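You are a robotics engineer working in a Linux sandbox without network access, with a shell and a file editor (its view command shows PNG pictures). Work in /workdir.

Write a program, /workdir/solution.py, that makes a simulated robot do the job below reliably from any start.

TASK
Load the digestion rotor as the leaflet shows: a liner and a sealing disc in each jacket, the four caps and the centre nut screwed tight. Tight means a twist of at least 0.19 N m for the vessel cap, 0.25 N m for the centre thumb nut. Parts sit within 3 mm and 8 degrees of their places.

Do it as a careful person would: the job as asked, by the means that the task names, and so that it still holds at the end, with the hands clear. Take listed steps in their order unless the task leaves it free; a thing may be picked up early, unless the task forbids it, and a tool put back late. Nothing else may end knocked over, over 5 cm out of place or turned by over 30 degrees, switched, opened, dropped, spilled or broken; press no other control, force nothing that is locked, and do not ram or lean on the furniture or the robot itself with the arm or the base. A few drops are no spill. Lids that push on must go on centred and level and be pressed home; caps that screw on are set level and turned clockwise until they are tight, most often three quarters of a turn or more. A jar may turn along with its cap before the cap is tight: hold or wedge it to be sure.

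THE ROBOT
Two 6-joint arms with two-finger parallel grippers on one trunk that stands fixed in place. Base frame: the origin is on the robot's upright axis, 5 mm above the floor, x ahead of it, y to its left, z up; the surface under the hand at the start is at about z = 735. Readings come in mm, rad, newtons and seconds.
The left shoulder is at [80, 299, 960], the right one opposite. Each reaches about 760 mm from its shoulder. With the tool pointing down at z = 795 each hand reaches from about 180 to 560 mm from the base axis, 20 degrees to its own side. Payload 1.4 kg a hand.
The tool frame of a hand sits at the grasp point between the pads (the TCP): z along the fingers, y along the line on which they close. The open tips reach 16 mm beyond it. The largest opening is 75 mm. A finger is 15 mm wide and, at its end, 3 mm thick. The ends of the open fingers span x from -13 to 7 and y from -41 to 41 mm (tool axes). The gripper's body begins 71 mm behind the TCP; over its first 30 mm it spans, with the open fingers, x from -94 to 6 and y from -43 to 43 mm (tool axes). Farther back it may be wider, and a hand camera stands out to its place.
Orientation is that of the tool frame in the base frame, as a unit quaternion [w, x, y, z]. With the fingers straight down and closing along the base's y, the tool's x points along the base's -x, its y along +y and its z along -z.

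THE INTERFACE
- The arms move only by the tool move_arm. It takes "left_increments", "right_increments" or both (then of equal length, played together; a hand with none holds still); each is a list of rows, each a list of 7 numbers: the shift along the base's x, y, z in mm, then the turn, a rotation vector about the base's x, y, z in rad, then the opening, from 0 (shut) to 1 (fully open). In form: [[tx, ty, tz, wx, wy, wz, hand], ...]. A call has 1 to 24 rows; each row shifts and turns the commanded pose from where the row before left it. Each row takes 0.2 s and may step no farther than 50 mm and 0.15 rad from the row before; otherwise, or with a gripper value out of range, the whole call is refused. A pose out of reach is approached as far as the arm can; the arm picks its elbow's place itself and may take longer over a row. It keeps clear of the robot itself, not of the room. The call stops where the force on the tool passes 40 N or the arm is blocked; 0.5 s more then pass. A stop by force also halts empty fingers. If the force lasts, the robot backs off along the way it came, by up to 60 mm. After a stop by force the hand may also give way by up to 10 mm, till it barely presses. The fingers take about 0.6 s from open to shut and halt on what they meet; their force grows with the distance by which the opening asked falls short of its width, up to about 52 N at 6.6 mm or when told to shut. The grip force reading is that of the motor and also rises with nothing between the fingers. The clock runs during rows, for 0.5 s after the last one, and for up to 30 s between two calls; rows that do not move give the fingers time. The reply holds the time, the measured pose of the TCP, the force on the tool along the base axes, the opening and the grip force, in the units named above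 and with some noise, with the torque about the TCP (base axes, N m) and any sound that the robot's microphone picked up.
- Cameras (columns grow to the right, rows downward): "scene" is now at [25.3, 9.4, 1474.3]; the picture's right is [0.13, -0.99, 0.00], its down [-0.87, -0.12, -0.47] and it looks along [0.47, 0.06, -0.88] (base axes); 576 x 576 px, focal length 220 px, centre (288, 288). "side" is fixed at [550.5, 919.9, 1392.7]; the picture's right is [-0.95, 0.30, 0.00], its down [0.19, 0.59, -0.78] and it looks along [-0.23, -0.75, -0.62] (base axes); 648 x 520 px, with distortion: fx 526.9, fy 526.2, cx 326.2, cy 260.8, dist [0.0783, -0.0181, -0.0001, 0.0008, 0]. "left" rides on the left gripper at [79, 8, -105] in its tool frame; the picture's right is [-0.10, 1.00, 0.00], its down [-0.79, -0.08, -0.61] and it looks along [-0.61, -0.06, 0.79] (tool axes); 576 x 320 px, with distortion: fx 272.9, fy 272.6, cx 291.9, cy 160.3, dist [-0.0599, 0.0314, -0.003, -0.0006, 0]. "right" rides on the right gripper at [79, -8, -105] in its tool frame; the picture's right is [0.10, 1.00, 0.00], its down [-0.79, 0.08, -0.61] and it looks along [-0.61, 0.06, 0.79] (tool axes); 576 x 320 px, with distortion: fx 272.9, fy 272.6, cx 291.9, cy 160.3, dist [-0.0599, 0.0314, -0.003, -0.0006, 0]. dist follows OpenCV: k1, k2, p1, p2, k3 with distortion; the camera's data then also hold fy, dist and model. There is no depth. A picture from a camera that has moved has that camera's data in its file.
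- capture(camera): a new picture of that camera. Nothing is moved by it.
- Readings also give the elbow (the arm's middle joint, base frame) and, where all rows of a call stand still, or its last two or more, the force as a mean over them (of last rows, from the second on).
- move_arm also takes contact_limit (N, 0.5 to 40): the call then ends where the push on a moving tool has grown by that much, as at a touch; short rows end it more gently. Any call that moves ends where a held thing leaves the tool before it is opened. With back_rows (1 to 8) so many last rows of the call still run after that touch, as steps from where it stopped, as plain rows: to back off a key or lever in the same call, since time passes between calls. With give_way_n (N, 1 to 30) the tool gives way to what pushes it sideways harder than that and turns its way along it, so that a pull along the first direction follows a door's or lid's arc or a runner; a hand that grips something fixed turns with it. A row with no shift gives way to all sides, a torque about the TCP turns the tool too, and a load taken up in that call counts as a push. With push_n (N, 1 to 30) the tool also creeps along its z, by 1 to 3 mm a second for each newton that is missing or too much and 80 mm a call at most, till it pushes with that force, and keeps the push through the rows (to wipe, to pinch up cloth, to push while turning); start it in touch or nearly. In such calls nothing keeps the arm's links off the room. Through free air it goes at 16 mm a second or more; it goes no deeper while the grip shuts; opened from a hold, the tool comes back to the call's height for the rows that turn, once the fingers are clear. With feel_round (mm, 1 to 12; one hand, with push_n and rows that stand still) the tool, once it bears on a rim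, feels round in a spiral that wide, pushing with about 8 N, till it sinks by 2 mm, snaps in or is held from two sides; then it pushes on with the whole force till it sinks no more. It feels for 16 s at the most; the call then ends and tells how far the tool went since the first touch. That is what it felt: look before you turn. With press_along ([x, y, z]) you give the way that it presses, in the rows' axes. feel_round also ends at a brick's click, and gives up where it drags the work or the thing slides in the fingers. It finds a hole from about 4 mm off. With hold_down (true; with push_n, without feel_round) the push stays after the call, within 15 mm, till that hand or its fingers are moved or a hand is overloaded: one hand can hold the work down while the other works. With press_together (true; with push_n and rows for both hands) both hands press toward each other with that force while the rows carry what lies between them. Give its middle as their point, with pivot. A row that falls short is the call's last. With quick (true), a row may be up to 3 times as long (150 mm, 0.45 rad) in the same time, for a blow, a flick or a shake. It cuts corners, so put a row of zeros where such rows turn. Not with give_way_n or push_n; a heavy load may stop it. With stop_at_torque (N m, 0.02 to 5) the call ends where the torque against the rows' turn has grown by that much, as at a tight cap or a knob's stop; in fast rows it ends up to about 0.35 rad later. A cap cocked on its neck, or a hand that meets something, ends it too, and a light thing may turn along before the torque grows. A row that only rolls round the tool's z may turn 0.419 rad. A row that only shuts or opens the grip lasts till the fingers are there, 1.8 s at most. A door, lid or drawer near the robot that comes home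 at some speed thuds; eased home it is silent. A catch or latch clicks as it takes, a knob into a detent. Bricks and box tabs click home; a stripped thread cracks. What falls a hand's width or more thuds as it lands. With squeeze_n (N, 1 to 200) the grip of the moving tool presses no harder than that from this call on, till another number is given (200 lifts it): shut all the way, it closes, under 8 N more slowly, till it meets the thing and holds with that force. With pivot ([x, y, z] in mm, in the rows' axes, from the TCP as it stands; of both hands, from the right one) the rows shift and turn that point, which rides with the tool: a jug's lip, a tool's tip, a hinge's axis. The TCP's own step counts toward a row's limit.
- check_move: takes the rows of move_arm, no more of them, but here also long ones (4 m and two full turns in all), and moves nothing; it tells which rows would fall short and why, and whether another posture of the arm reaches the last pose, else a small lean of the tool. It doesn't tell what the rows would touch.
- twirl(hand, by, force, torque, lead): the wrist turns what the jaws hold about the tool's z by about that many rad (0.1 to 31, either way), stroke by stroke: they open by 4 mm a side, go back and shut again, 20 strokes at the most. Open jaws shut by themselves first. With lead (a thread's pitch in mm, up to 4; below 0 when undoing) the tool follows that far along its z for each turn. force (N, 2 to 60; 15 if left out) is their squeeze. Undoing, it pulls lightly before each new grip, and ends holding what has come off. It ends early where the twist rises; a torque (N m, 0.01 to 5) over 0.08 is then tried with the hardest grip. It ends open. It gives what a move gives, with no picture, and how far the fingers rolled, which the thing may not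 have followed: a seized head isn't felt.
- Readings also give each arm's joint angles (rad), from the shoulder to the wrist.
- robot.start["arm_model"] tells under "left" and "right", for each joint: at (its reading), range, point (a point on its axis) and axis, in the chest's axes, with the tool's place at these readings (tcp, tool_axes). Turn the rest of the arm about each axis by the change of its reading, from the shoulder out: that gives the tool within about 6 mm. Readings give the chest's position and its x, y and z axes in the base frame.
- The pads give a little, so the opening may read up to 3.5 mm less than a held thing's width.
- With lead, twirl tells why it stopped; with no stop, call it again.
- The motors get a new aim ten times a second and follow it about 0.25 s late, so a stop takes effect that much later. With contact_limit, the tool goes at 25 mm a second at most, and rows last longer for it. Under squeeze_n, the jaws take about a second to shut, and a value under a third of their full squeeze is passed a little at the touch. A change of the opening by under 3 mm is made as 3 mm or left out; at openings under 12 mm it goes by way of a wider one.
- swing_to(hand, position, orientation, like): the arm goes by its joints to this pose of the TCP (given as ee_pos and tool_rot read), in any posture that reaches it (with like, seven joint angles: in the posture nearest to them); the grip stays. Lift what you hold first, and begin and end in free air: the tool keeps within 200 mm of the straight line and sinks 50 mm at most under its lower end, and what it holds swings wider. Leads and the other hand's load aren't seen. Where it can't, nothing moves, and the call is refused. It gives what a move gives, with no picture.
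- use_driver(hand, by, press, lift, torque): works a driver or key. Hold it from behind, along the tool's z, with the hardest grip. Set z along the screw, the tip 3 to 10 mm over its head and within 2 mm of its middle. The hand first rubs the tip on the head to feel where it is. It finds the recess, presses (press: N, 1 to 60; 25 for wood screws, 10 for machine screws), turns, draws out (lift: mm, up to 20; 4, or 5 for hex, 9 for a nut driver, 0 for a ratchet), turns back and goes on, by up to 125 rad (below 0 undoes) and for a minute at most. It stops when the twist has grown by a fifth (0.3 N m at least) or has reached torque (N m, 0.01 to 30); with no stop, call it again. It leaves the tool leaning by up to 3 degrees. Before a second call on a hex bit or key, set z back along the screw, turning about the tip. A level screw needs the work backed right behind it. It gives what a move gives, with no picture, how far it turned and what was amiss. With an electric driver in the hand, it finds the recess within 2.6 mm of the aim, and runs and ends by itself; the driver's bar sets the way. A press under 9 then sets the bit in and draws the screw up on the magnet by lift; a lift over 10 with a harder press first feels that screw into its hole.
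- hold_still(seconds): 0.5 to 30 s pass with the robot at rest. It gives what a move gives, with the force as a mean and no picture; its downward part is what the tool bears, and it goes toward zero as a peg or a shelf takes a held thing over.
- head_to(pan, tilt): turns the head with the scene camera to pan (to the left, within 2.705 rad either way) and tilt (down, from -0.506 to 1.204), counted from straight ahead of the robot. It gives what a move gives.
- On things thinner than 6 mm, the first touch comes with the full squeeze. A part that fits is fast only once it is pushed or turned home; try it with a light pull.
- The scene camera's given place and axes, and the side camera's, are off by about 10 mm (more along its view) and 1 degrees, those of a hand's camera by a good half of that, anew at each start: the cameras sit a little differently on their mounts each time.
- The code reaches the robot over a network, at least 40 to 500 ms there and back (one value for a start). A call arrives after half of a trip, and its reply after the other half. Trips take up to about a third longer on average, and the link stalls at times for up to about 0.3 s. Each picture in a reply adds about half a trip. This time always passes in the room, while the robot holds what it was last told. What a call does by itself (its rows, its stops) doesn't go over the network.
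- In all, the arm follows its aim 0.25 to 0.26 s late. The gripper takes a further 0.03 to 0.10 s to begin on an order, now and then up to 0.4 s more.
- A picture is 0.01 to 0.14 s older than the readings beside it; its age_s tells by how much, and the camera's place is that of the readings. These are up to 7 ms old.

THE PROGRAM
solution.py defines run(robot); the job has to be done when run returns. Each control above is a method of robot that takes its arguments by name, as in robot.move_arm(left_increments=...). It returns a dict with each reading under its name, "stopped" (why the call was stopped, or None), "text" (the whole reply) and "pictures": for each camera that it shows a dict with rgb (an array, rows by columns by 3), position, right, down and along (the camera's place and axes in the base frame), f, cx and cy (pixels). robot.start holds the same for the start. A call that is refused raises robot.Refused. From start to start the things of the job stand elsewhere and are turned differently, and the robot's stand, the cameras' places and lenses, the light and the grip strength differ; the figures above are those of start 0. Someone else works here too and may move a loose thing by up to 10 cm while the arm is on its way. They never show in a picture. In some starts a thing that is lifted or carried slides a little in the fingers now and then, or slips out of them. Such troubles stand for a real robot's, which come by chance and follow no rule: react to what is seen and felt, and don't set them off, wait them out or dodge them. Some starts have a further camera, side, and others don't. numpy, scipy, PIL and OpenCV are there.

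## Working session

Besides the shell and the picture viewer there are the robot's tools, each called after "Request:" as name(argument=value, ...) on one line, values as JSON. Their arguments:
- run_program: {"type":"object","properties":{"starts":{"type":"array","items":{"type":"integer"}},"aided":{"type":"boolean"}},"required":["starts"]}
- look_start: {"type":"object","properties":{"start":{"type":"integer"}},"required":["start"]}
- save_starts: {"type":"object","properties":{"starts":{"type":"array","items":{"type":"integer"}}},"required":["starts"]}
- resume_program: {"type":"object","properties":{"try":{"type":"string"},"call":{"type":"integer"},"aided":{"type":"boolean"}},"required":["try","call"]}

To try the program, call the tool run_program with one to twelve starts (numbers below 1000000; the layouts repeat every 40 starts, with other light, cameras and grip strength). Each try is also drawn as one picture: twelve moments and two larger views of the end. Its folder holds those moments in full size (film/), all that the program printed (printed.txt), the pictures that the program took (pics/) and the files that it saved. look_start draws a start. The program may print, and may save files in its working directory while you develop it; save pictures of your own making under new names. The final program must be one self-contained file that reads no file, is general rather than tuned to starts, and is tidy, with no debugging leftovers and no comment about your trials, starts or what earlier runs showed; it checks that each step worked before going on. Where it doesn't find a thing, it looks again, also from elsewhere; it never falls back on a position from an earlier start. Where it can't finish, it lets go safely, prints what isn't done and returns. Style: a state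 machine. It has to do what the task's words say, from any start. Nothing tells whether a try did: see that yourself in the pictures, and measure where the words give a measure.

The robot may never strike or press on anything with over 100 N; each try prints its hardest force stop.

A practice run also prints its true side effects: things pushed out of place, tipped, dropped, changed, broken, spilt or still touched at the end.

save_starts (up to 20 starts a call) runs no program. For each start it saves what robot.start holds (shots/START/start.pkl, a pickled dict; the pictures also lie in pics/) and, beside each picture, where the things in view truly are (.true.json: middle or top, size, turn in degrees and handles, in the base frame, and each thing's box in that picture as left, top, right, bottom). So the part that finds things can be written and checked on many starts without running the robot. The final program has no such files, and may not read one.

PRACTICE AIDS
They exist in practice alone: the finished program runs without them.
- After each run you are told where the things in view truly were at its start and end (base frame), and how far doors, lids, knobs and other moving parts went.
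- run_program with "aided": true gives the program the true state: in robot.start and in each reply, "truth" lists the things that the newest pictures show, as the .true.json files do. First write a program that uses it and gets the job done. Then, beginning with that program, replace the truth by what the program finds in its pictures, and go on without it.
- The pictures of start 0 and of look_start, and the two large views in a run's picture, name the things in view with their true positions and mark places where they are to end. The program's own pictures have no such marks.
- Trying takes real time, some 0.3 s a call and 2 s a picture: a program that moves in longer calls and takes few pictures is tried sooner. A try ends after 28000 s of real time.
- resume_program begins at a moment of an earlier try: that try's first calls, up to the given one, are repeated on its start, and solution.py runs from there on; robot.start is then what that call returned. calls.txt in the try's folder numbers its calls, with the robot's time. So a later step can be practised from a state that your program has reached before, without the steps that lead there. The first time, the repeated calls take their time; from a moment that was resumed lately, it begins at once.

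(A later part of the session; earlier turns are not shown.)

```bash
cd /workdir; cat dev/vis0.py; cat dev/coll.py; cat dev/xl.py
```

```text
from base import *
from scipy.optimize import least_squares

class Cam:
    def __init__(s, pic, R=None, t=None):
        s.pic = pic
        s.rgb = pic['rgb'].astype(np.float32)
        s.f = np.array([pic['f'], pic.get('fy', pic['f'])]); s.c = np.array([pic['cx'], pic['cy']]) - 0.5
        s.dist = np.array(pic.get('dist', np.zeros(5)), float)
        s.R = Rot.from_matrix(np.array([pic['right'], pic['down'], pic['along']]).T).as_matrix() if R is None else R
        s.t = np.array(pic['position'], float) if t is None else t
    def proj(s, P, R=None, t=None):
        Q = (P - (s.t if t is None else t)) @ (s.R if R is None else R)
        z = np.maximum(Q[..., 2], 1e-3); x = np.clip(Q[..., 0] / z, -3, 3); y = np.clip(Q[..., 1] / z, -3, 3)
        k1, k2, p1, p2, k3 = s.dist; r2 = x * x + y * y; g = 1 + r2 * (k1 + r2 * (k2 + r2 * k3))
        return np.stack([x * g + 2 * p1 * x * y + p2 * (r2 + 2 * x * x), y * g + p1 * (r2 + 2 * y * y) + 2 * p2 * x * y], -1) * s.f + s.c
    def rays(s, uv):
        K = np.array([[s.f[0], 0, s.c[0]], [0, s.f[1], s.c[1]], [0, 0, 1]])
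        n = cv2.undistortPoints(np.asarray(uv, float).reshape(-1, 1, 2), K, s.dist).reshape(-1, 2)
        d = np.c_[n, np.ones(len(n))] @ s.R.T
        return d / np.linalg.norm(d, axis=1)[:, None]
    def sample(s, uv, img=None):
        uv = uv.astype(np.float32)
        return cv2.remap(s.rgb if img is None else img, uv[..., 0], uv[..., 1], cv2.INTER_CUBIC, borderMode=cv2.BORDER_REPLICATE)
    def inside(s, uv, m=3):
        h, w = s.rgb.shape[:2]
        return (uv[..., 0] > m) & (uv[..., 0] < w - 1 - m) & (uv[..., 1] > m) & (uv[..., 1] < h - 1 - m)

# colours: top, side, bore
COL = {'bench': [(100, 112, 122)] * 3, 'white': [(200, 205, 200), (150, 153, 150), (90, 92, 90)], 'ochre': [(170, 130, 75), (120, 85, 40), (60, 42, 15)],
       'red': [(200, 65, 62), (130, 30, 30), (80, 30, 30)], 'blue': [(70, 100, 160), (30, 55, 100), (20, 35, 65)], 'navy': [(70, 95, 135), (38, 58, 90), (28, 42, 65)],
       'black': [(55, 57, 57), (25, 27, 27), (5, 5, 5)], 'steel': [(170, 172, 170), (120, 123, 122), (0, 0, 0)]}
MATS = list(COL); PAL = np.array([COL[m] for m in MATS], float).reshape(-1, 3)
HEXN = np.array([[math.cos(a), math.sin(a)] for a in np.arange(3) * PI / 3])

def span(o, d, r, hexa):
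    if hexa:
        on = HEXN @ o[:2]; dn = d[:, :2] @ HEXN.T; dn = np.where(np.abs(dn) < 1e-9, 1e-9, dn)
        a, b = (-r - on) / dn, (r - on) / dn
        return np.minimum(a, b).max(1), np.maximum(a, b).min(1)
    A = d[:, 0] ** 2 + d[:, 1] ** 2 + 1e-12; B = d[:, :2] @ o[:2]; D = B * B - A * (o[:2] @ o[:2] - r * r)
    q = np.sqrt(np.maximum(D, 0))
    return np.where(D > 0, (-B - q) / A, np.inf), np.where(D > 0, (-B + q) / A, -np.inf)

class Solid:
    def __init__(s, mat, r, z0, z1, bore=0.0, hexa=False, at=(0, 0)):
        s.mat, s.r, s.z0, s.z1, s.bore, s.hexa, s.at = MATS.index(mat), r, z0, z1, bore, hexa, np.array([at[0], at[1], 0.0])
    def hit(s, o, d):
        o = o - s.at
        dz = np.where(np.abs(d[:, 2]) < 1e-9, 1e-9, d[:, 2]); a, b = (s.z0 - o[2]) / dz, (s.z1 - o[2]) / dz
        za, zb = np.minimum(a, b), np.maximum(a, b)
        ra, rb = span(o, d, s.r, s.hexa)
        t = np.maximum(za, ra); face = (ra > za).astype(int)
        if s.bore:
            ba, bb = span(o, d, s.bore, s.hexa); inb = (ba < t) & (t < bb)
            t = np.where(inb, bb, t); face[inb] = 2
        return np.where((t < np.minimum(zb, rb)) & (t > 0), t, np.inf), face + 3 * s.mat
    def edges(s, o, step=None):
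        P, T = [], []
        rings = [(s.r, s.z0), (s.r, s.z1)] + ([(s.bore, s.z1), (s.bore, s.z0)] if s.bore else [])
        nz = s.nz if hasattr(s, 'nz') else 8
        zs = s.z0 + (s.z1 - s.z0) * (np.arange(nz) + .5) / nz
        if s.hexa:
            a = np.repeat(np.arange(6) * PI / 3, 4); u = np.tile([-.36, -.12, .12, .36], 6)
            side = np.arange(6) * PI / 3 + PI / 6; rs = s.r / math.cos(PI / 6)
        else:
            n = 72 if s.r > 40 else 28 if s.r > 11 else 12
            a = np.arange(n) * 2 * PI / n; u = 0 * a
            v = o - s.at; w = math.acos(min(1, s.r / max(1e-6, math.hypot(v[0], v[1]))))
            side = math.atan2(v[1], v[0]) + np.array([-w, w]); rs = s.r
        rad = np.c_[np.cos(a), np.sin(a), 0 * a]; tan = np.c_[-np.sin(a), np.cos(a), 0 * a]
        for r, z in rings:
            P.append(r * (rad + u[:, None] * tan) + [0, 0, z]); T.append(tan)
        for b in side:
            P.append(np.c_[np.full(nz, rs * math.cos(b)), np.full(nz, rs * math.sin(b)), zs]); T.append(np.tile([0, 0, 1.], (nz, 1)))
        return np.vstack(P) + s.at, np.vstack(T)

class Thing:
    def __init__(s, kind, solids, p, R=np.eye(3)):
        s.kind, s.solids, s.p, s.R = kind, solids, np.array(p, float), R
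    def edges(s, eye):
        o = (eye - s.p) @ s.R; E = [k.edges(o) for k in s.solids]
        return np.vstack([e[0] for e in E]) @ s.R.T + s.p, np.vstack([e[1] for e in E]) @ s.R.T

def cast(things, eye, d):
    best = np.full(len(d), np.inf); lab = np.zeros(len(d), int)
    for th in things:
        o = (eye - th.p) @ th.R; dl = d @ th.R
        for k in th.solids:
            t, f = k.hit(o, dl); m = t < best; best[m] = t[m]; lab[m] = f[m]
    return best, lab

def find_edges(cam, things, scene, reach, mask=None):
    E = [t.edges(cam.t) for t in things]
    P = np.vstack([e[0] for e in E]); T = np.vstack([e[1] for e in E]); own = np.concatenate([np.full(len(e[0]), i) for i, e in enumerate(E)])
    uv = cam.proj(P); idx = np.flatnonzero(cam.inside(uv, 4))
    if mask is not None: idx = idx[~mask[uv[idx, 1].round().astype(int), uv[idx, 0].round().astype(int)]]
    P, T, uv = P[idx], T[idx], uv[idx]
    tg = cam.proj(P + 0.2 * T) - uv; n = np.c_[tg[:, 1], -tg[:, 0]]; n /= np.linalg.norm(n, axis=1)[:, None] + 1e-12
    offs = np.array([-2.5, -0.4, 0.4, 2.5])
    t, lab = cast(scene, cam.t, cam.rays((uv[:, None] + offs[:, None] * n[:, None]).reshape(-1, 2)))
    t = t.reshape(-1, 4); lab = lab.reshape(-1, 4); dist = np.linalg.norm(P - cam.t, axis=1)
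    want = PAL[lab[:, 2]] - PAL[lab[:, 1]]; wn = np.linalg.norm(want, axis=1)
    ok = (lab[:, 0] == lab[:, 1]) & (lab[:, 2] == lab[:, 3]) & (wn > 35) & (t[:, 1:3].min(1) > dist - 9) & (t[:, 1:3].max(1) > dist - 2)
    idx, uv, n, want, wn, lab = idx[ok], uv[ok], n[ok], want[ok], wn[ok], lab[ok]
    if not len(idx): return idx, uv, n, lab, own[idx]
    s = np.arange(-reach - 1.5, reach + 1.51, 0.5); tg = np.c_[-n[:, 1], n[:, 0]]
    prof = sum(cam.sample(uv[:, None] + s[:, None] * n[:, None] + k * tg[:, None]) for k in (-1, 0, 1)) / 3
    g = prof[:, 4:] - prof[:, :-4]; s = s[2:-2]
    along = np.einsum('nkc,nc->nk', g, want / wn[:, None]); mag = np.linalg.norm(g, axis=2)
    peak = (along[:, 1:-1] >= along[:, 2:]) & (along[:, 1:-1] > along[:, :-2]) & (along[:, 1:-1] > 0.7 * mag[:, 1:-1]) & (along[:, 1:-1] > np.maximum(8, 0.15 * wn[:, None]))
    sc = np.where(peak, np.minimum(along[:, 1:-1], wn[:, None]) * np.exp(-0.5 * (s[1:-1] / reach) ** 2), 0)
    j = sc.argmax(1) + 1; r = np.arange(len(j)); good = sc.max(1) > 0
    a, b, c = along[r, j - 1], along[r, j], along[r, j + 1]
    off = s[j] + 0.25 * (a - c) / np.minimum(a - 2 * b + c, -1e-6)
    return idx[good], (uv + off[:, None] * n)[good], n[good], lab[good], own[idx[good]]

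G0 = dict(pr=85, ph=12, sr=23, sb=19, sh=24, sx=38, qr=9.5, qh=118, tr=5, th=158, jr=18, jb=14.5, jf=17.5, jfh=14, jn=18.7, jnh=70,
          lr=14, lb=11.5, lf=17, lfh=62, dr=16.5, dh=12, dp=11, cr=24, hr=76, hh=4, ur=18, ub=5.5, nr=20, nh=20, nb=5)
def shapes(g):
    return {'rotor': [Solid('white', g['pr'], 0, g['ph'])] + [Solid('navy', g['sr'], g['ph'], g['sh'], g['sb'], True, (a * g['sx'], b * g['sx'])) for a in (1, -1) for b in (1, -1)] +
                     [Solid('white', g['qr'], g['ph'], g['qh']), Solid('steel', g['tr'], g['qh'], g['th'])],
            'jacket': [Solid('ochre', g['jf'], 0, g['jfh'], 0, True), Solid('ochre', g['jr'], g['jfh'], g['jnh'], g['jb']), Solid('ochre', g['jn'], g['jnh'], 80, g['jb'])],
            'liner': [Solid('white', g['lr'], 0, g['lfh'], g['lb']), Solid('white', g['lf'], g['lfh'], 72, g['lb'])],
            'disc': [Solid('red', g['dp'], 0, g['dh']), Solid('red', g['dr'], g['dh'], 18)],
            'cap': [Solid('blue', g['cr'], 0, 38)],
            'shield': [Solid('ochre', g['hr'], 0, g['hh']), Solid('white', g['ur'], g['hh'], 24, g['ub'])],
            'nut': [Solid('black', g['nr'], 0, g['nh'], g['nb'])]}

def draw(cam, things, found=None, sc=3, allv=False):
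    im = cv2.resize(cam.pic['rgb'], None, fx=sc, fy=sc, interpolation=cv2.INTER_CUBIC)
    P = np.vstack([t.edges(cam.t)[0] for t in things]); d = P - cam.t; L = np.linalg.norm(d, axis=1)
    t, _ = cast(things, cam.t, d / L[:, None])
    for u in cam.proj(P[t > L - 2]):
        cv2.circle(im, tuple(int(round((v + .5) * sc * 16 - 8)) for v in np.clip(u, -50, 2000)), 16, (0, 255, 0), -1, cv2.LINE_AA, 4)
    if found is not None:
        for u in found: cv2.circle(im, tuple(int(round((v + .5) * sc * 16 - 8)) for v in u), 12, (255, 0, 255), -1, cv2.LINE_AA, 4)
    return im
from base import *
def grid(*ax):
    return np.stack(np.meshgrid(*ax, indexing='ij'), -1).reshape(-1, len(ax))
def box_points(lo, hi, step):
    P = grid(*[np.linspace(a, b, int(math.ceil((b - a) / step)) + 1) for a, b in zip(lo, hi)])
    return P[((P == lo) | (P == hi)).any(1)]
def finger_points():
    P = []
    for z in np.r_[np.linspace(16, -55, 14), -62, -70]:
        u = min(1, (16 - z) / 71); front, thick = -4 - 90 * u, 3 + 22 * u
        for x in np.linspace(front, 7, int((7 - front) / 6) + 2): P += [(x, 2 * u, z), (x, thick, z)]
        for y in np.arange(2 * u + 5, thick - 1, 5): P += [(front, y, z), (7, y, z)]
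    return np.array(P)
FINGER = finger_points()
BODY = np.vstack([box_points((-94, -43, -85), (6, 43, -66), 8), box_points((-88, -30, -200), (-14, 30, -85), 12), box_points((-14, -12, -116), (75, 12, -107), 9), box_points((72, -22, -132), (103, 22, -100), 11),
                  box_points((-80, -95, -200), (-8, 95, -136), 20)])
def hand_points(gap):
    F = FINGER + [0, gap / 2, 0]
    return np.vstack([F, F * [1, -1, 1], BODY])
def clearance(P, cyl):
    a = np.hypot(P[:, 0, None] - cyl[:, 0], P[:, 1, None] - cyl[:, 1]) - cyl[:, 2]; b = P[:, 2, None] - cyl[:, 3]
    return float(np.where((a > 0) & (b > 0), np.hypot(a, b), np.maximum(a, b)).min())
if __name__ == '__main__':
    print(len(hand_points(1)))
    for name, h, gap, nb in (('jacket', 90, 44, (19, 96)), ('liner', 112, 42, (19, 106)), ('disc', 122, 40, (19, 113)), ('cap', 110, 55, (24.5, 119))):
        print(name, 'phi', *['%4d' % p for p in range(0, 181, 10)])
        for t in np.arange(-0.3, 0.95, 0.15):
            row = []
            for ph in range(0, 181, 10):
                c = rz(math.radians(ph)); cyl = np.array([[*(c @ [55, 0, 0])[:2], 10, 125], [*(c @ [55, 0, 0])[:2], 4.5, 163]] + [[*(c @ v)[:2], *nb] for v in ([55, 55, 0], [55, -55, 0], [110, 0, 0])])
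                row.append(clearance(hand_points(gap) @ tool_R(0, t).T + [0, 0, h], cyl))
            print('  t=%5.2f ' % t, *['%4.0f' % v for v in row])
"""experiment helpers for start 0 (development only)"""
import os; os.environ['OMP_NUM_THREADS'] = '1'
from vis0 import *
from fit4 import model
import pickle
np.set_printoptions(precision=2, suppress=True, linewidth=200)
CAL = pickle.load(open('/workdir/dev/cal0.pkl', 'rb'))
BAND = np.array([5, 14, 8, 9, 10, 7]) * 1e-3
KP = np.array([80, 80, 80, 10, 10, 10.])
LOG = []; T0 = time.time()
ROT = np.array([435.6, 67.4, 735]); RYAW = 1.492
def socket(a, b): return ROT + rz(RYAW - PI / 2) @ [39 * a, 39 * b, 0]
def jac(side, q):
    p, R = fk(side, q); J = np.zeros((6, 6))
    for i in range(6):
        p2, R2 = fk(side, q + 1e-5 * np.eye(6)[i]); J[:, i] = np.r_[p2 - p, rotv(R2 @ R.T)] / 1e-5
    return J
class H:
    def __init__(s, robot, side, cq=None, g=1.0):
        s.r = robot; s.side = side; s.upd(robot.start); s.cq = s.q.copy() if cq is None else np.array(cq); s.g = g; s.dir = np.sign(s.cq - s.q); s.aim = s.q.copy()
    def upd(s, d):
        s.d = d; q = read_q(s.side, d); J = jac(s.side, q)[:3]
        e = np.array(d[s.side + '_ee_pos']) - fk(s.side, q)[0]
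        s.q = q + J.T @ np.linalg.solve(J @ J.T + np.eye(3) * (0.12 / 0.0007) ** 2, e); s.p, s.R = s.true(s.q)
    def true(s, q, lag=np.zeros(6)):
        P, Rm, tm = CAL[s.side]; P = dict(P); P['mount'] = np.zeros(6)
        return model(s.side, q, lag, P, np.eye(3), np.zeros(3))
    def inv(s, p, R):
        a, B = np.array(p, float), R
        for _ in range(5):
            q = ik(s.side, a, B)
            if q is None: return None
            p1, R1 = s.true(q); a = a + p - p1; B = R @ R1.T @ B
        return q
    def path(s, qs, **kw):
        rows = []; p0, R0 = fk(s.side, s.cq)
        for q in qs:
            p, R = fk(s.side, q); rows.append([float(v) for v in list(p - p0) + list(rotv(R @ R0.T)) + [s.g]]); p0, R0 = p, R
        for i in range(0, len(rows), 24):
            d = s.r.move_arm(**{s.side + '_increments': rows[i:i + 24]}, **kw)
            extra(d)
        s.cq = np.array(qs[-1]); s.upd(d)
        return d
    def follow(s, qs, comp=1.0, **kw):
        out = []; last = s.q.copy()
        for q in qs:
            assert ok_q(q, 0.0), q
            m = np.abs(q - last) > 0.001; s.dir[m] = np.sign(q - last)[m]; last[m] = q[m]
            out.append(q + comp * BAND * s.dir)
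        s.aim = qs[-1]
        return s.path(out, **kw)
    def goq(s, q):
        n = 1
        while True:
            qs = [s.q + (q - s.q) * (i / n) for i in range(n + 1)]; P = [fk(s.side, x) for x in qs]
            if all(np.linalg.norm(a[0] - b[0]) < 28 and np.linalg.norm(rotv(a[1] @ b[1].T)) < 0.09 for a, b in zip(P, P[1:])): break
            n += 1
        return s.follow(qs[1:])
    def go(s, p, R):
        return s.goq(s.inv(p, R))
    def line(s, p, R, step=10, p0=None, **kw):
        p = np.array(p, float); a, B = s.true(s.aim) if p0 is None else (p0, R); w = rotv(R @ B.T)
        n = max(1, int(np.ceil(max(np.linalg.norm(p - a) / step, np.linalg.norm(w) / .09))))
        return s.follow([s.inv(a + (p - a) * i / n, rotm(w * i / n) @ B) for i in range(1, n + 1)], **kw)
    def settle(s, p, R, tol=0.7, n=4):
        q = s.inv(p, R); s.aim = q
        for i in range(n):
            if np.linalg.norm(s.p - p) < tol: break
            e = q - s.q; m = np.abs(e) > 0.001; same = m & (np.sign(e) == s.dir); flip = m & ~same
            c = s.cq.copy(); c[same] += e[same]; s.dir[flip] = np.sign(e)[flip]; c[flip] = (q + 0.8 * BAND * s.dir)[flip]
            s.path([c]); print('   settle', e * 1e3, '->', (q - s.q) * 1e3, s.p - p)
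    def grip(s, g, **kw):
        s.g = g; return s.path([s.cq], **kw)
    def say(s, t=''):
        d = s.d; k = s.side
        print(t, 't', d['time_s'], 'w %.1f' % (time.time() - T0), 'p', s.p, 'lag', np.round((s.cq - s.q) * 1e3), 'F', d[k + '_force'], d[k + '_wrist_torque'], 'gap', d[k + '_finger_gap'], d[k + '_grip_force'])
    def cap(s, tag, cam=None, other=None, show=None):
        cam = cam or s.side
        d = s.r.capture(camera=cam); c = d['pictures'][cam]; P, Rm, tm = CAL[s.side]
        LOG.append(dict(tag=tag, cam=cam, side=s.side, pic=c, q=s.q.copy(), cq=s.cq.copy(), gap=s.d[s.side + '_finger_gap'], truth=d.get('truth'), pose=model(s.side, s.q, s.cq - s.q, P, Rm, tm), tool=(s.p, s.R),
                        other=other and (other.true(other.q, other.cq - other.q), other.g)))
        if show is not None and d.get('truth'):
            for t in d['truth']:
                if np.hypot(*(np.array(t['centre'][:2]) - s.p[:2])) < show: print('      truth', t['name'], t['centre'], t['yaw'], t['tilt'])
def extra(d):
    if d['stopped']: print('   STOP', d['stopped'])
    for ln in d['text'].split('\n'):
        if not ln.startswith(('time_s', 'left_', 'right_', 'chest', 'head', 'left joints', 'right joints')): print('   |', ln)
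def dump(*hs):
    pickle.dump(LOG, open('log.pkl', 'wb'))
    for h in hs: print(h.side, 'cq', [round(float(v), 5) for v in h.cq], h.g)
from coll import hand_points, clearance
def post_clear(p, R, gap):
    return clearance(hand_points(gap) @ R.T + p, np.array([[ROT[0], ROT[1], 10, 860], [ROT[0], ROT[1], 4.5, 898]]))
def up(z): return np.array([0, 0, z], float)
def pick(L, J, T, h, op=0.85, **kw):
    L.g = op
    L.go(J + up(190), T); L.line(J + up(h + 40), T, 25)
    L.line(J + up(h), T); L.say(); L.cap('at', show=30)
    L.grip(0.0, **kw); L.say('shut')
    L.line(J + up(230), T, 25); L.say('up'); L.cap('up', show=30)
def put(L, S, T, h0, h1, op, press=10):
    print('clear', post_clear(S + up(h1), T, op * 75))
    L.go(S + up(230), T)
    L.line(S + up(h0 + 25), T, 25); L.line(S + up(h0 + 5), T, 5); L.say('over'); L.cap('over', show=30); print(S)
    L.line(S + up(h1), T, 3); L.say('in'); L.cap('in', show=30)
    L.line(S + up(h1 - press), T, 3); L.say('press'); L.cap('press', show=30)
    L.line(S + up(h1), T, 5); L.say('relax')
    L.grip(op); L.say('open'); L.cap('open', show=30)
    L.line(S + up(230), T, 20); L.cap('after', show=30)
```

```bash
cd /workdir; cat dev/fit4.py; cat dev/g2.py; cat dev/e15.py; cat dev/e12.py; cat mont.py; python3 -c "
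import pickle
c=pickle.load(open('dev/cal0.pkl','rb'))
import numpy as np
np.set_printoptions(precision=4,suppress=True)
for k in c: print(k,c[k][0])"
```

```text
from vis0 import *
import pickle
np.set_printoptions(precision=2, suppress=True, linewidth=200)
def grav(q):
    a, s, e, w, b, c = q; f = s + e - FORE_BEND; pitch = s + e + w - PI
    t4 = -(0.5 * 50 + 1.0 * (74 + 60 * math.cos(b))) * math.sin(pitch)
    t3 = t4 + (1.9 + 0.5) * FORE * math.sin(f); t2 = t3 + (2.9 + .7) * UPPER * math.sin(s)
    t5 = -1.0 * 60 * math.sin(b) * math.cos(pitch)
    return np.array([0, t2, t3, t4, t5, 0]) * 9.81e-3
GROUPS = dict(off=(6, .03), sag=(6, .004), base=(6, None), mount=(6, None), lag=(6, .005), gsign=(6, .01), lagp=(6, .3), length=(3, 1.5), gain=(6, .005))
def model(side, q, lag, P, Rm, tm):
    tq = grav(q)
    qq = q + P['off'] + P['sag'] * tq * [1, 1, 1, 4, 4, 4] + P['lag'] * np.tanh(lag / .002) + P['gsign'] * np.tanh(tq / .05) * [0, 0, 0, 1, 1, 0] + P['lagp'] * lag + P['gain'] * (q - [0, .4, 1.4, 1.1, 0, 0])
    p, R = fk(side, qq); a, s, e = qq[:3]; f = s + e - FORE_BEND
    p = p + rz(a) @ (P['length'][0] * np.array([math.sin(s), 0, math.cos(s)]) + P['length'][1] * np.array([math.sin(f), 0, math.cos(f)]) + [P['length'][2], 0, 0])
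    B = rotm(P['base'][:3]); p = ARM_BASE[side] + B @ (p - ARM_BASE[side]) + P['base'][3:]; R = B @ R
    return p + R @ (tm + P['mount'][3:]), R @ rotm(P['mount'][:3]) @ Rm
def fit(side, D, use):
    Rm = Rot.from_matrix([d[1].T @ d[2] for d in D]).mean().as_matrix(); tm = np.mean([(d[3] - d[0]) @ d[1] for d in D], 0)
    sig = {k: np.full(n, s) if s else (np.array([.01] * 3 + [3] * 3) if k == 'base' else np.array([.01] * 3 + [8] * 3)) for k, (n, s) in GROUPS.items()}
    Q = [ik(side, d[0], d[2] @ Rm.T) for d in D]
    def unpack(x):
        P = {k: 0 * s for k, s in sig.items()}; i = 0
        for k in use: P[k] = x[i:i + len(sig[k])] * sig[k]; i += len(sig[k])
        return P
    def res(x):
        P = unpack(x); out = []
        for q, d in zip(Q, D):
            t, R = model(side, q, d[6] - q, P, Rm, tm)
            v = np.array([0, 0, 200.])
            out.append(np.r_[np.degrees(rotv(d[4] @ R.T) @ rz(q[0])), (d[5] + d[4] @ v - t - R @ v) @ rz(q[0])])
        return np.array(out)
    r = least_squares(lambda x: np.r_[(res(x) / [.08, .08, .08, .3, .3, .3]).ravel(), x], np.zeros(sum(len(sig[k]) for k in use)))
    P = unpack(r.x); print(side, use, 'rms', res(r.x).std(0))
    for k in use: print('     ', k, P[k] * ([57.3] * 3 + [1] * 3 if k in ('base', 'mount') else 1 if k in ('length', 'lagp') else 57.3))
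    return res(r.x)
if __name__ == '__main__':
    LOG = pickle.load(open('../runs/006_start0/log.pkl', 'rb'))
    pics = [l for l in LOG if l['tag'] == 'rotor']
    g, X, poses = pickle.load(open('ba0.pkl', 'rb'))
    for side in ('left', 'right'):
        D = []
        for l, (R, t) in zip(pics, poses):
            if l['cam'] != side: continue
            c = Cam(l['pic']); p = np.array(l['d'][side + '_ee_pos']); Rt = quat2m(l['d'][side + '_tool_rot'])
            D.append((p, Rt, c.R, c.t, R, t, l['cq']))
        for use in (['off', 'mount'], ['off', 'mount', 'sag'], ['off', 'mount', 'sag', 'base'], ['off', 'mount', 'sag', 'gain'], ['off', 'mount', 'sag', 'gain', 'lag'], ['off', 'mount', 'sag', 'base', 'lag', 'gsign', 'gain', 'length', 'lagp']):
            r = fit(side, D, use)
        print(r.T)
from xl import *
from PIL import Image
LOG = pickle.load(open('../runs/006_start0/log.pkl', 'rb'))
G=[l for l in LOG if l['tag']=='gap']
ims=[]
for l in (G[5],G[11]):
    P,Rm,tm=CAL[l['cam']]; c=Cam(l['pic'], rotm(P['mount'][:3])@Rm, tm+P['mount'][3:]); print(P['mount'])
    im=cv2.resize((255*(l['pic']['rgb']/255)**.6).astype(np.uint8),None,fx=3,fy=3,interpolation=cv2.INTER_CUBIC)
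    g=l['d'][l['cam']+'_finger_gap']/2
    for s in (1,-1):
        for v in ((7,0,16),(7,2.5,16),(-4,0,16),(-20,.7,-3),(-40,1.5,-27),(-60,2,-43),(7,7,-12),(7,23,-52),(7,23,-62),(7,3,-62)):
            u=c.proj(np.array([v[0],s*(g+v[1]),v[2]])); cv2.circle(im,tuple(((u+.5)*3).astype(int)),3,(255,0,0),-1)
    ims.append(im[::-1,::-1])
Image.fromarray(np.vstack(ims)).save('../v/a.png')
for k in (0,1,2,3,1036):
    d=pickle.load(open(f'../shots/{k}/start.pkl','rb'))
    for s in ('left','right'):
        p,R=fk(s,read_q(s,d)); c=Cam(d['pictures'][s]); print(k,s,(c.t-d[s+'_ee_pos'])@R, np.degrees(rotv(R.T@c.R)))
print({k:v for k,v in d['pictures']['left'].items() if k!='rgb'})
L7 = pickle.load(open('../runs/007_start0/log.pkl', 'rb')); l=L7[0]; t,R=l['pose']; c=Cam(l['pic'],R,t)
for u,v in ((583,270),(583,310),(863,352),(863,440)):
    d=c.rays([[575.5-u/1.5,319.5-v/1.5]])[0]; print([t+d*(x-t[0])/d[0] for x in (140,150,160,170)])
l=pickle.load(open('../runs/013_start5/log.pkl','rb'))[0]; c=Cam(l['pic'])
for u,v in ((700,189),(1064,211)):
    d=c.rays([[u-576,v+130]])[0]; print([c.t+d*(z-c.t[2])/d[2] for z in (890,900)])
import sys; sys.path.insert(0, '/workdir/dev')
from xl import *
def yaw_of(R): return math.atan2(-R[0, 1], R[1, 1])
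def run(robot):
    sys.stdout = open('out.txt', 'w', buffering=1)
    L = H(robot, 'left', [-0.07329, 0.23032, 2.00833, 0.57692, -0.67899, -1.11038], 1); R = H(robot, 'right', [0.7303, 0.79621, 0.81096, 1.08285, 0.34908, 0.61295], 0.0)
    t = 0.52; C = ROT
    def P(z, y): return C + up(z) - rz(y) @ [4.3, 0, 0], tool_R(y, t)
    def arc(z0, z1, y0, y1, n, **kw):
        R.follow([R.inv(*P(z0 + (z1 - z0) * i / n, y0 + (y1 - y0) * i / n)) for i in range(1, n + 1)], **kw)
        R.say('arc %.3f %s' % (y1 - yaw_of(R.R), R.p - P(0, y1)[0]))
        return y1 - yaw_of(R.R)
    try:
        R.line(*P(195, 1.4), 10); R.line(*P(175, 1.4), 5); R.say(R.p - P(0, 1.4)[0]); R.cap('in'); L.cap('other')
        arc(175, 175, 1.4, 0.8, 6); arc(175, 175, 0.8, 0.2, 6); arc(175, 175, 0.2, -0.2, 4); R.cap('in'); L.cap('other')
        R.line(*P(192, -0.2), 5); R.say('pull'); L.cap('other')
        if R.p[2] > 735 + 185: return
        z = 179
        R.line(*P(z, -0.2), 5)
        for k in range(30):
            R.grip(0.63); arc(z, z, -0.2, 1.8, 8, quick=True); R.grip(0.0)
            e = arc(z, z - 0.6, 1.8, -0.2, 10 if k % 2 else 7, quick=True); z -= 0.6
            if k % 5 == 0: L.cap('other')
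            if e < -0.04: break
        L.cap('other')
    finally:
        dump(L, R)
import sys; sys.path.insert(0, '/workdir/dev')
from xl import *
def yaw_of(R): return math.atan2(-R[0, 1], R[1, 1])
def run(robot):
    L = H(robot, 'left', [-0.46038, 0.08053, 1.81457, 0.6593, -0.21091, -0.32859], 0.58); R = H(robot, 'right', [0.13387, 0.21453, 1.64521, 1.03367, 0.00135, -0.12786])
    try:
        L.g = 1; L.go([420, 200, 890], tool_R(-1.3, 0.7))
        t = 0.52
        pick(R, np.array([426, -161, 735.]), tool_R(0.5, t), 27, 0.8)
        T = tool_R(0.8, t); C = ROT
        R.go(C + up(230), T); R.say(); R.cap('over', show=30); L.cap('other')
        for off in (6, 4, 2, 0):
            P = C + [-off * .7, off * .7, 0]
            R.line(P + up(205), T, 10)
            R.line(P + up(182), T, 5); R.say('off %d' % off); print(R.p - C); R.cap('in', show=30); L.cap('other')
            if R.p[2] < 735 + 185.5: break
        R.line(C + up(165), T, 5); R.say('down'); R.cap('in', show=30)
        R.line(C + up(148), T, 5); R.say('down'); R.cap('in', show=30); L.cap('other')
        R.grip(0.7); R.line(C + up(230), T, 25); R.cap('after', show=30)
        pick(R, np.array([361, -296, 735.]), tool_R(0, t), 23, 0.8)
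        T = tool_R(1.4, t)
        R.go(C + up(230), T); R.say(); R.cap('over', show=30); L.cap('other')
        for off in (6, 4, 2, 0):
            P = C + [-off * .7, off * .7, 0]
            R.line(P + up(200), T, 10)
            R.line(P + up(176), T, 5); R.say('off %d' % off); print(R.p - C); R.cap('in'); L.cap('other')
        for y in (1.0, 0.6, 0.2, -0.1):
            R.line(C + up(176), tool_R(y, t)); R.say('turn %.3f' % (y - yaw_of(R.R)))
        R.cap('in'); L.cap('other')
        R.line(C + up(195), tool_R(y, t), 5); R.say('pull'); L.cap('other')
    finally:
        dump(L, R)
import sys
from PIL import Image, ImageDraw
def mont(files, out, cols=2, scale=1.6, flip=True):
    ims=[]
    for f in files:
        im=Image.open(f).convert('RGB')
        if flip and ('left' in f or 'right' in f): im=im.rotate(180)
        im=im.resize((int(im.width*scale),int(im.height*scale)),Image.LANCZOS)
        ImageDraw.Draw(im).text((3,3),f.split('/')[-1],fill=(255,255,0))
        ims.append(im)
    w=max(i.width for i in ims); h=max(i.height for i in ims)
    rows=(len(ims)+cols-1)//cols
    W=Image.new('RGB',(w*min(cols,len(ims)),h*rows))
    for k,im in enumerate(ims): W.paste(im,((k%cols)*w,(k//cols)*h))
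    W.save(out)
if __name__=='__main__':
    mont(sys.argv[4:], sys.argv[1], int(sys.argv[2]), float(sys.argv[3]))
left {'off': array([-0.0047,  0.0011, -0.0052,  0.0576,  0.013 , -0.016 ]), 'sag': array([ 0.    ,  0.0007, -0.0003,  0.0022,  0.0034, -0.    ]), 'base': array([ 0.002 , -0.0077, -0.0005, 11.6868, -1.4525, -3.7148]), 'mount': array([0.0044, 0.0002, 0.0015, 0.3586, 1.3624, 2.4241]), 'lag': array([-0.0034, -0.001 , -0.0005, -0.0009, -0.0014, -0.0005]), 'gsign': array([0., 0., 0., 0., 0., 0.]), 'lagp': array([0., 0., 0., 0., 0., 0.]), 'length': array([0., 0., 0.]), 'gain': array([0., 0., 0., 0., 0., 0.])}
right {'off': array([ 0.005 , -0.0008, -0.0033,  0.0308, -0.0165, -0.0074]), 'sag': array([ 0.    ,  0.0005,  0.0014,  0.0019,  0.0043, -0.    ]), 'base': array([-0.0026, -0.0075,  0.0005,  8.4681, -0.2914,  1.0245]), 'mount': array([-0.0076,  0.0095,  0.0007,  3.1136,  0.652 ,  6.6719]), 'lag': array([-0.0023, -0.0011, -0.0004,  0.0002, -0.0007, -0.0007]), 'gsign': array([0., 0., 0., 0., 0., 0.]), 'lagp': array([0., 0., 0., 0., 0., 0.]), 'length': array([0., 0., 0.]), 'gain': array([0., 0., 0., 0., 0., 0.])}
```

View /workdir/start0/pics/000_scene.png

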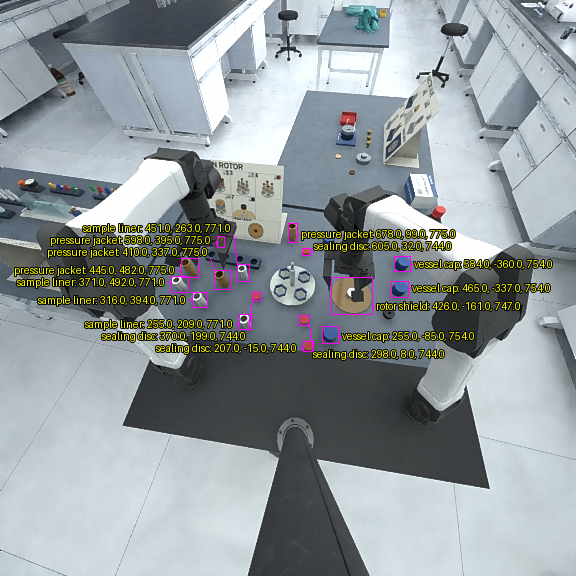

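```bash
cd /workdir; python3 -c "
import pickle, numpy as np, cv2
from PIL import Image
ims=[]
for k in (3,17,24,36):
    L=pickle.load(open(f'runs/013_start{k}/log.pkl','rb'))
    print(k,[ (l['pic']['f'], np.round(l['pic']['position']), np.round(l['pic']['along'],2)) for l in L][:1], L[0].keys())
    im=L[0]['pic']['rgb'][150:420,30:546]
    ims.append(cv2.resize(im,None,fx=1.7,fy=1.7,interpolation=cv2.INTER_CUBIC))
Image.fromarray(np.vstack([np.hstack(ims[:2]),np.hstack(ims[2:])])).save('v/a.png')
"; ls runs/010_start0/pics | head -40; ls runs/012_start0/pics | wc -l; cat shots/3/pics/*scene*.true.json | head -c 900
```

```text
3 [(221.7, array([  29.,   19., 1480.]), array([ 0.52,  0.13, -0.84]))] dict_keys(['tag', 'cam', 'side', 'pic', 'q', 'cq', 'gap', 'truth', 'pose', 'tool', 'other'])
17 [(215.5, array([  22.,   16., 1473.]), array([ 0.44,  0.1 , -0.89]))] dict_keys(['tag', 'cam', 'side', 'pic', 'q', 'cq', 'gap', 'truth', 'pose', 'tool', 'other'])
24 [(264.4, array([  25.,   -5., 1474.]), array([ 0.46, -0.04, -0.89]))] dict_keys(['tag', 'cam', 'side', 'pic', 'q', 'cq', 'gap', 'truth', 'pose', 'tool', 'other'])
36 [(294.0, array([  25.,   29., 1479.]), array([ 0.49,  0.2 , -0.85]))] dict_keys(['tag', 'cam', 'side', 'pic', 'q', 'cq', 'gap', 'truth', 'pose', 'tool', 'other'])
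187_right.json
187_right.png
195_right.json
195_right.png
203_right.json
203_right.png
211_right.json
211_right.png
218_right.json
218_right.png
226_right.json
226_right.png
234_right.json
234_right.png
242_right.json
242_right.png
247_right.json
247_right.png
267_right.json
267_right.png
268_left.json
268_left.png
58
{"time_s": 0.0, "things": [{"name": "pressure jacket", "centre": [383.0, 478.0, 787.0], "size": [38.0, 40.0, 80.0], "yaw": -60.0, "tilt": 0, "foot_top_z": [747.0, 827.0], "box": [188, 278, 201, 297]}, {"name": "sample liner", "centre": [584.0, 286.0, 783.0], "size": [34.0, 34.0, 72.0], "yaw": 92.0, "tilt": 0, "foot_top_z": [747.0, 819.0], "box": [253, 249, 262, 266]}, {"name": "sealing disc", "centre": [237.0, 412.0, 756.0], "size": [33.0, 33.0, 18.0], "yaw": 82.0, "tilt": 0, "foot_top_z": [747.0, 765.0], "box": [189, 326, 199, 336]}, {"name": "pressure jacket", "centre": [438.0, 280.0, 787.0], "size": [38.0, 40.0, 80.0], "yaw": 20.0, "tilt": 0, "foot_top_z": [747.0, 827.0], "box": [241, 276, 255, 296]}, {"name": "sample liner", "centre": [291.0, 330.0, 783.0], "size": [34.0, 34.0, 72.0], "yaw": -148.0, "tilt": 0, "foot_top_z": [747.0, 819.0], "box": [212, 310, 227, 327]}, {"name": "seal
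```

View /workdir/v/a.png

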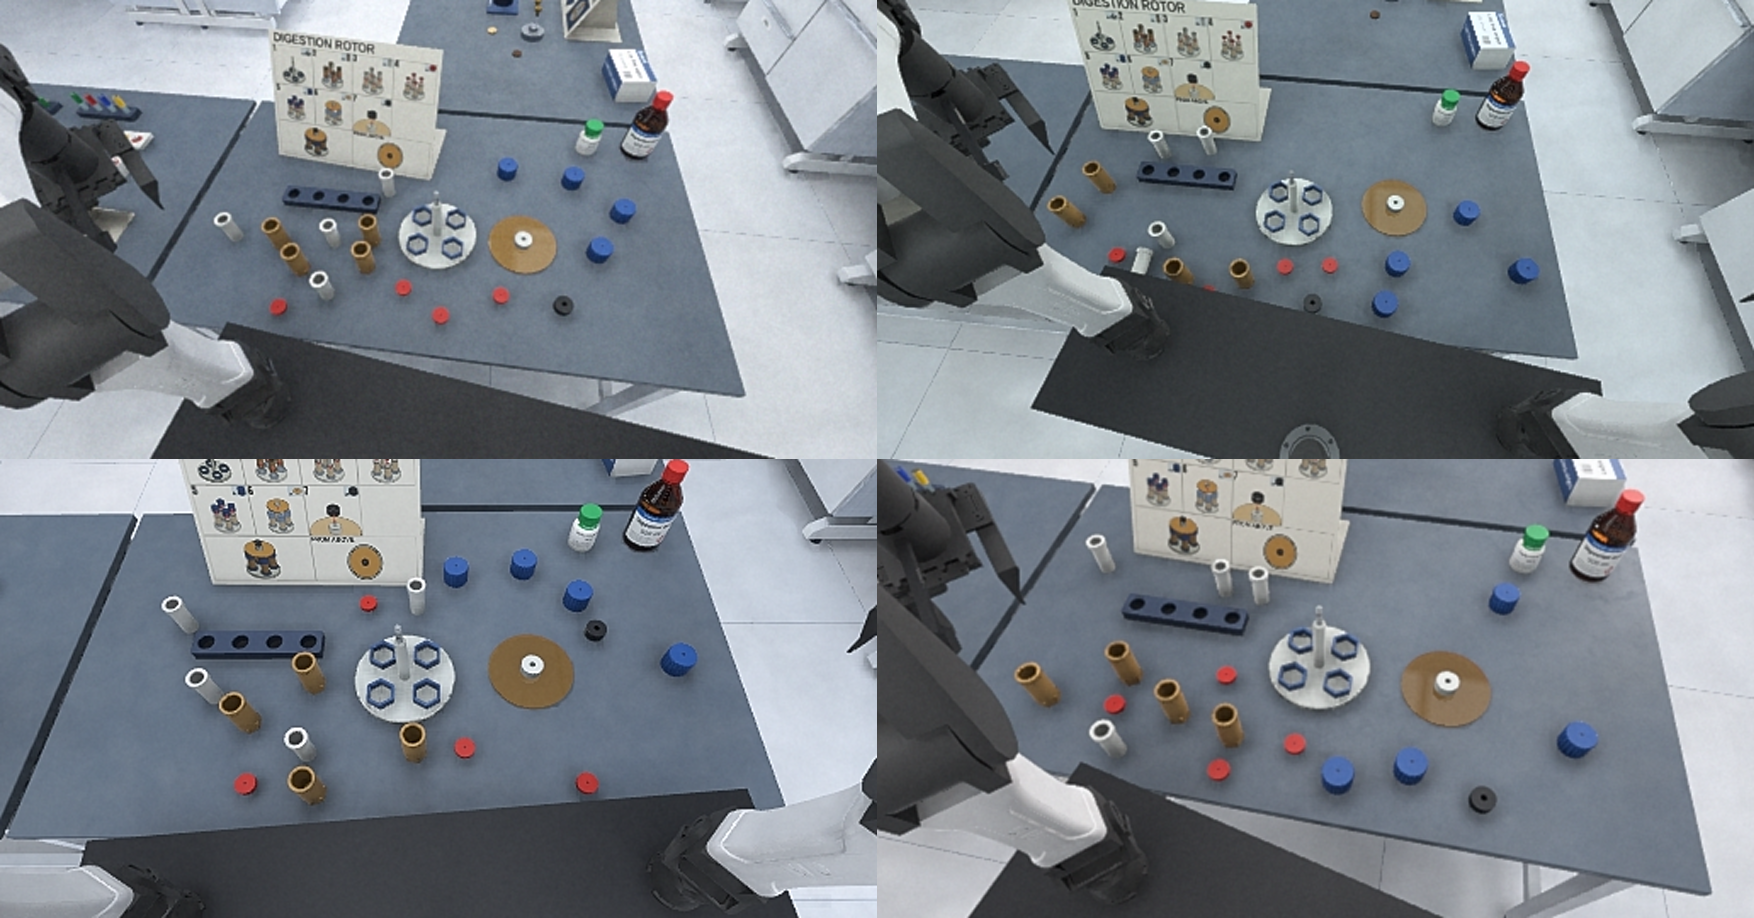

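```bash
cd /workdir; python3 -c "
import pickle, numpy as np, cv2
from PIL import Image
ims=[]
for r in ('007','008','009','012'):
    L=pickle.load(open(f'runs/{r}_start0/log.pkl','rb'))
    print(r,[(i,l['tag'],l['cam'][0]) for i,l in enumerate(L)])
    for i,l in enumerate(L):
        if l['tag'] in ('over',) or (l['tag']=='at' and len(ims)<4):
            im=np.ascontiguousarray(l['pic']['rgb'][::-1,::-1]); cv2.putText(im,f'{r} {i} '+l['tag'],(3,12),0,.45,(255,255,0)); ims.append(im)
while len(ims)%3: ims.append(0*ims[0])
Image.fromarray(np.vstack([np.hstack(ims[i:i+3]) for i in range(0,min(12,len(ims)),3)])).save('v/a.png')
"
```

```text
007 [(0, 'hand', 'l'), (1, 'hand', 'l'), (2, 'hand', 'l'), (3, 'hand', 'l'), (4, 'hand', 'l'), (5, 'hand', 'l'), (6, 'hand', 'l'), (7, 'near', 'r'), (8, 'near', 'r'), (9, 'near', 'l'), (10, 'pre', 'l'), (11, 'at', 'l'), (12, 'shut', 'l'), (13, 'up', 'l'), (14, 'over', 'l'), (15, 'in', 'l'), (16, 'in', 's'), (17, 'open', 'l'), (18, 'after', 'l')]
008 [(0, 'at', 'l'), (1, 'up', 'l'), (2, 'over', 'l'), (3, 'in', 'l'), (4, 'press', 'l'), (5, 'open', 'l'), (6, 'after', 'l'), (7, 'at', 'l'), (8, 'up', 'l'), (9, 'over', 'l'), (10, 'in', 'l'), (11, 'press', 'l'), (12, 'open', 'l'), (13, 'after', 'l'), (14, 'at', 'l'), (15, 'up', 'l'), (16, 'over', 'l'), (17, 'in', 'l'), (18, 'press', 'l'), (19, 'open', 'l'), (20, 'after', 'l'), (21, 'post', 'l'), (22, 'turned', 'l'), (23, 'pulled', 'l')]
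009 [(0, 'at', 'r'), (1, 'up', 'r'), (2, 'over', 'r'), (3, 'in', 'r'), (4, 'other', 'l'), (5, 'in', 'r'), (6, 'other', 'l'), (7, 'in', 'r'), (8, 'other', 'l'), (9, 'in', 'r'), (10, 'other', 'l'), (11, 'other', 'l')]
012 [(0, 'at', 'r'), (1, 'up', 'r'), (2, 'over', 'r'), (3, 'other', 'l'), (4, 'in', 'r'), (5, 'other', 'l'), (6, 'in', 'r'), (7, 'other', 'l'), (8, 'in', 'r'), (9, 'other', 'l'), (10, 'in', 'r'), (11, 'in', 'r'), (12, 'other', 'l'), (13, 'after', 'r'), (14, 'at', 'r'), (15, 'up', 'r'), (16, 'over', 'r'), (17, 'other', 'l'), (18, 'in', 'r'), (19, 'other', 'l'), (20, 'in', 'r'), (21, 'other', 'l'), (22, 'in', 'r'), (23, 'other', 'l'), (24, 'in', 'r'), (25, 'other', 'l'), (26, 'in', 'r'), (27, 'other', 'l'), (28, 'other', 'l')]
```

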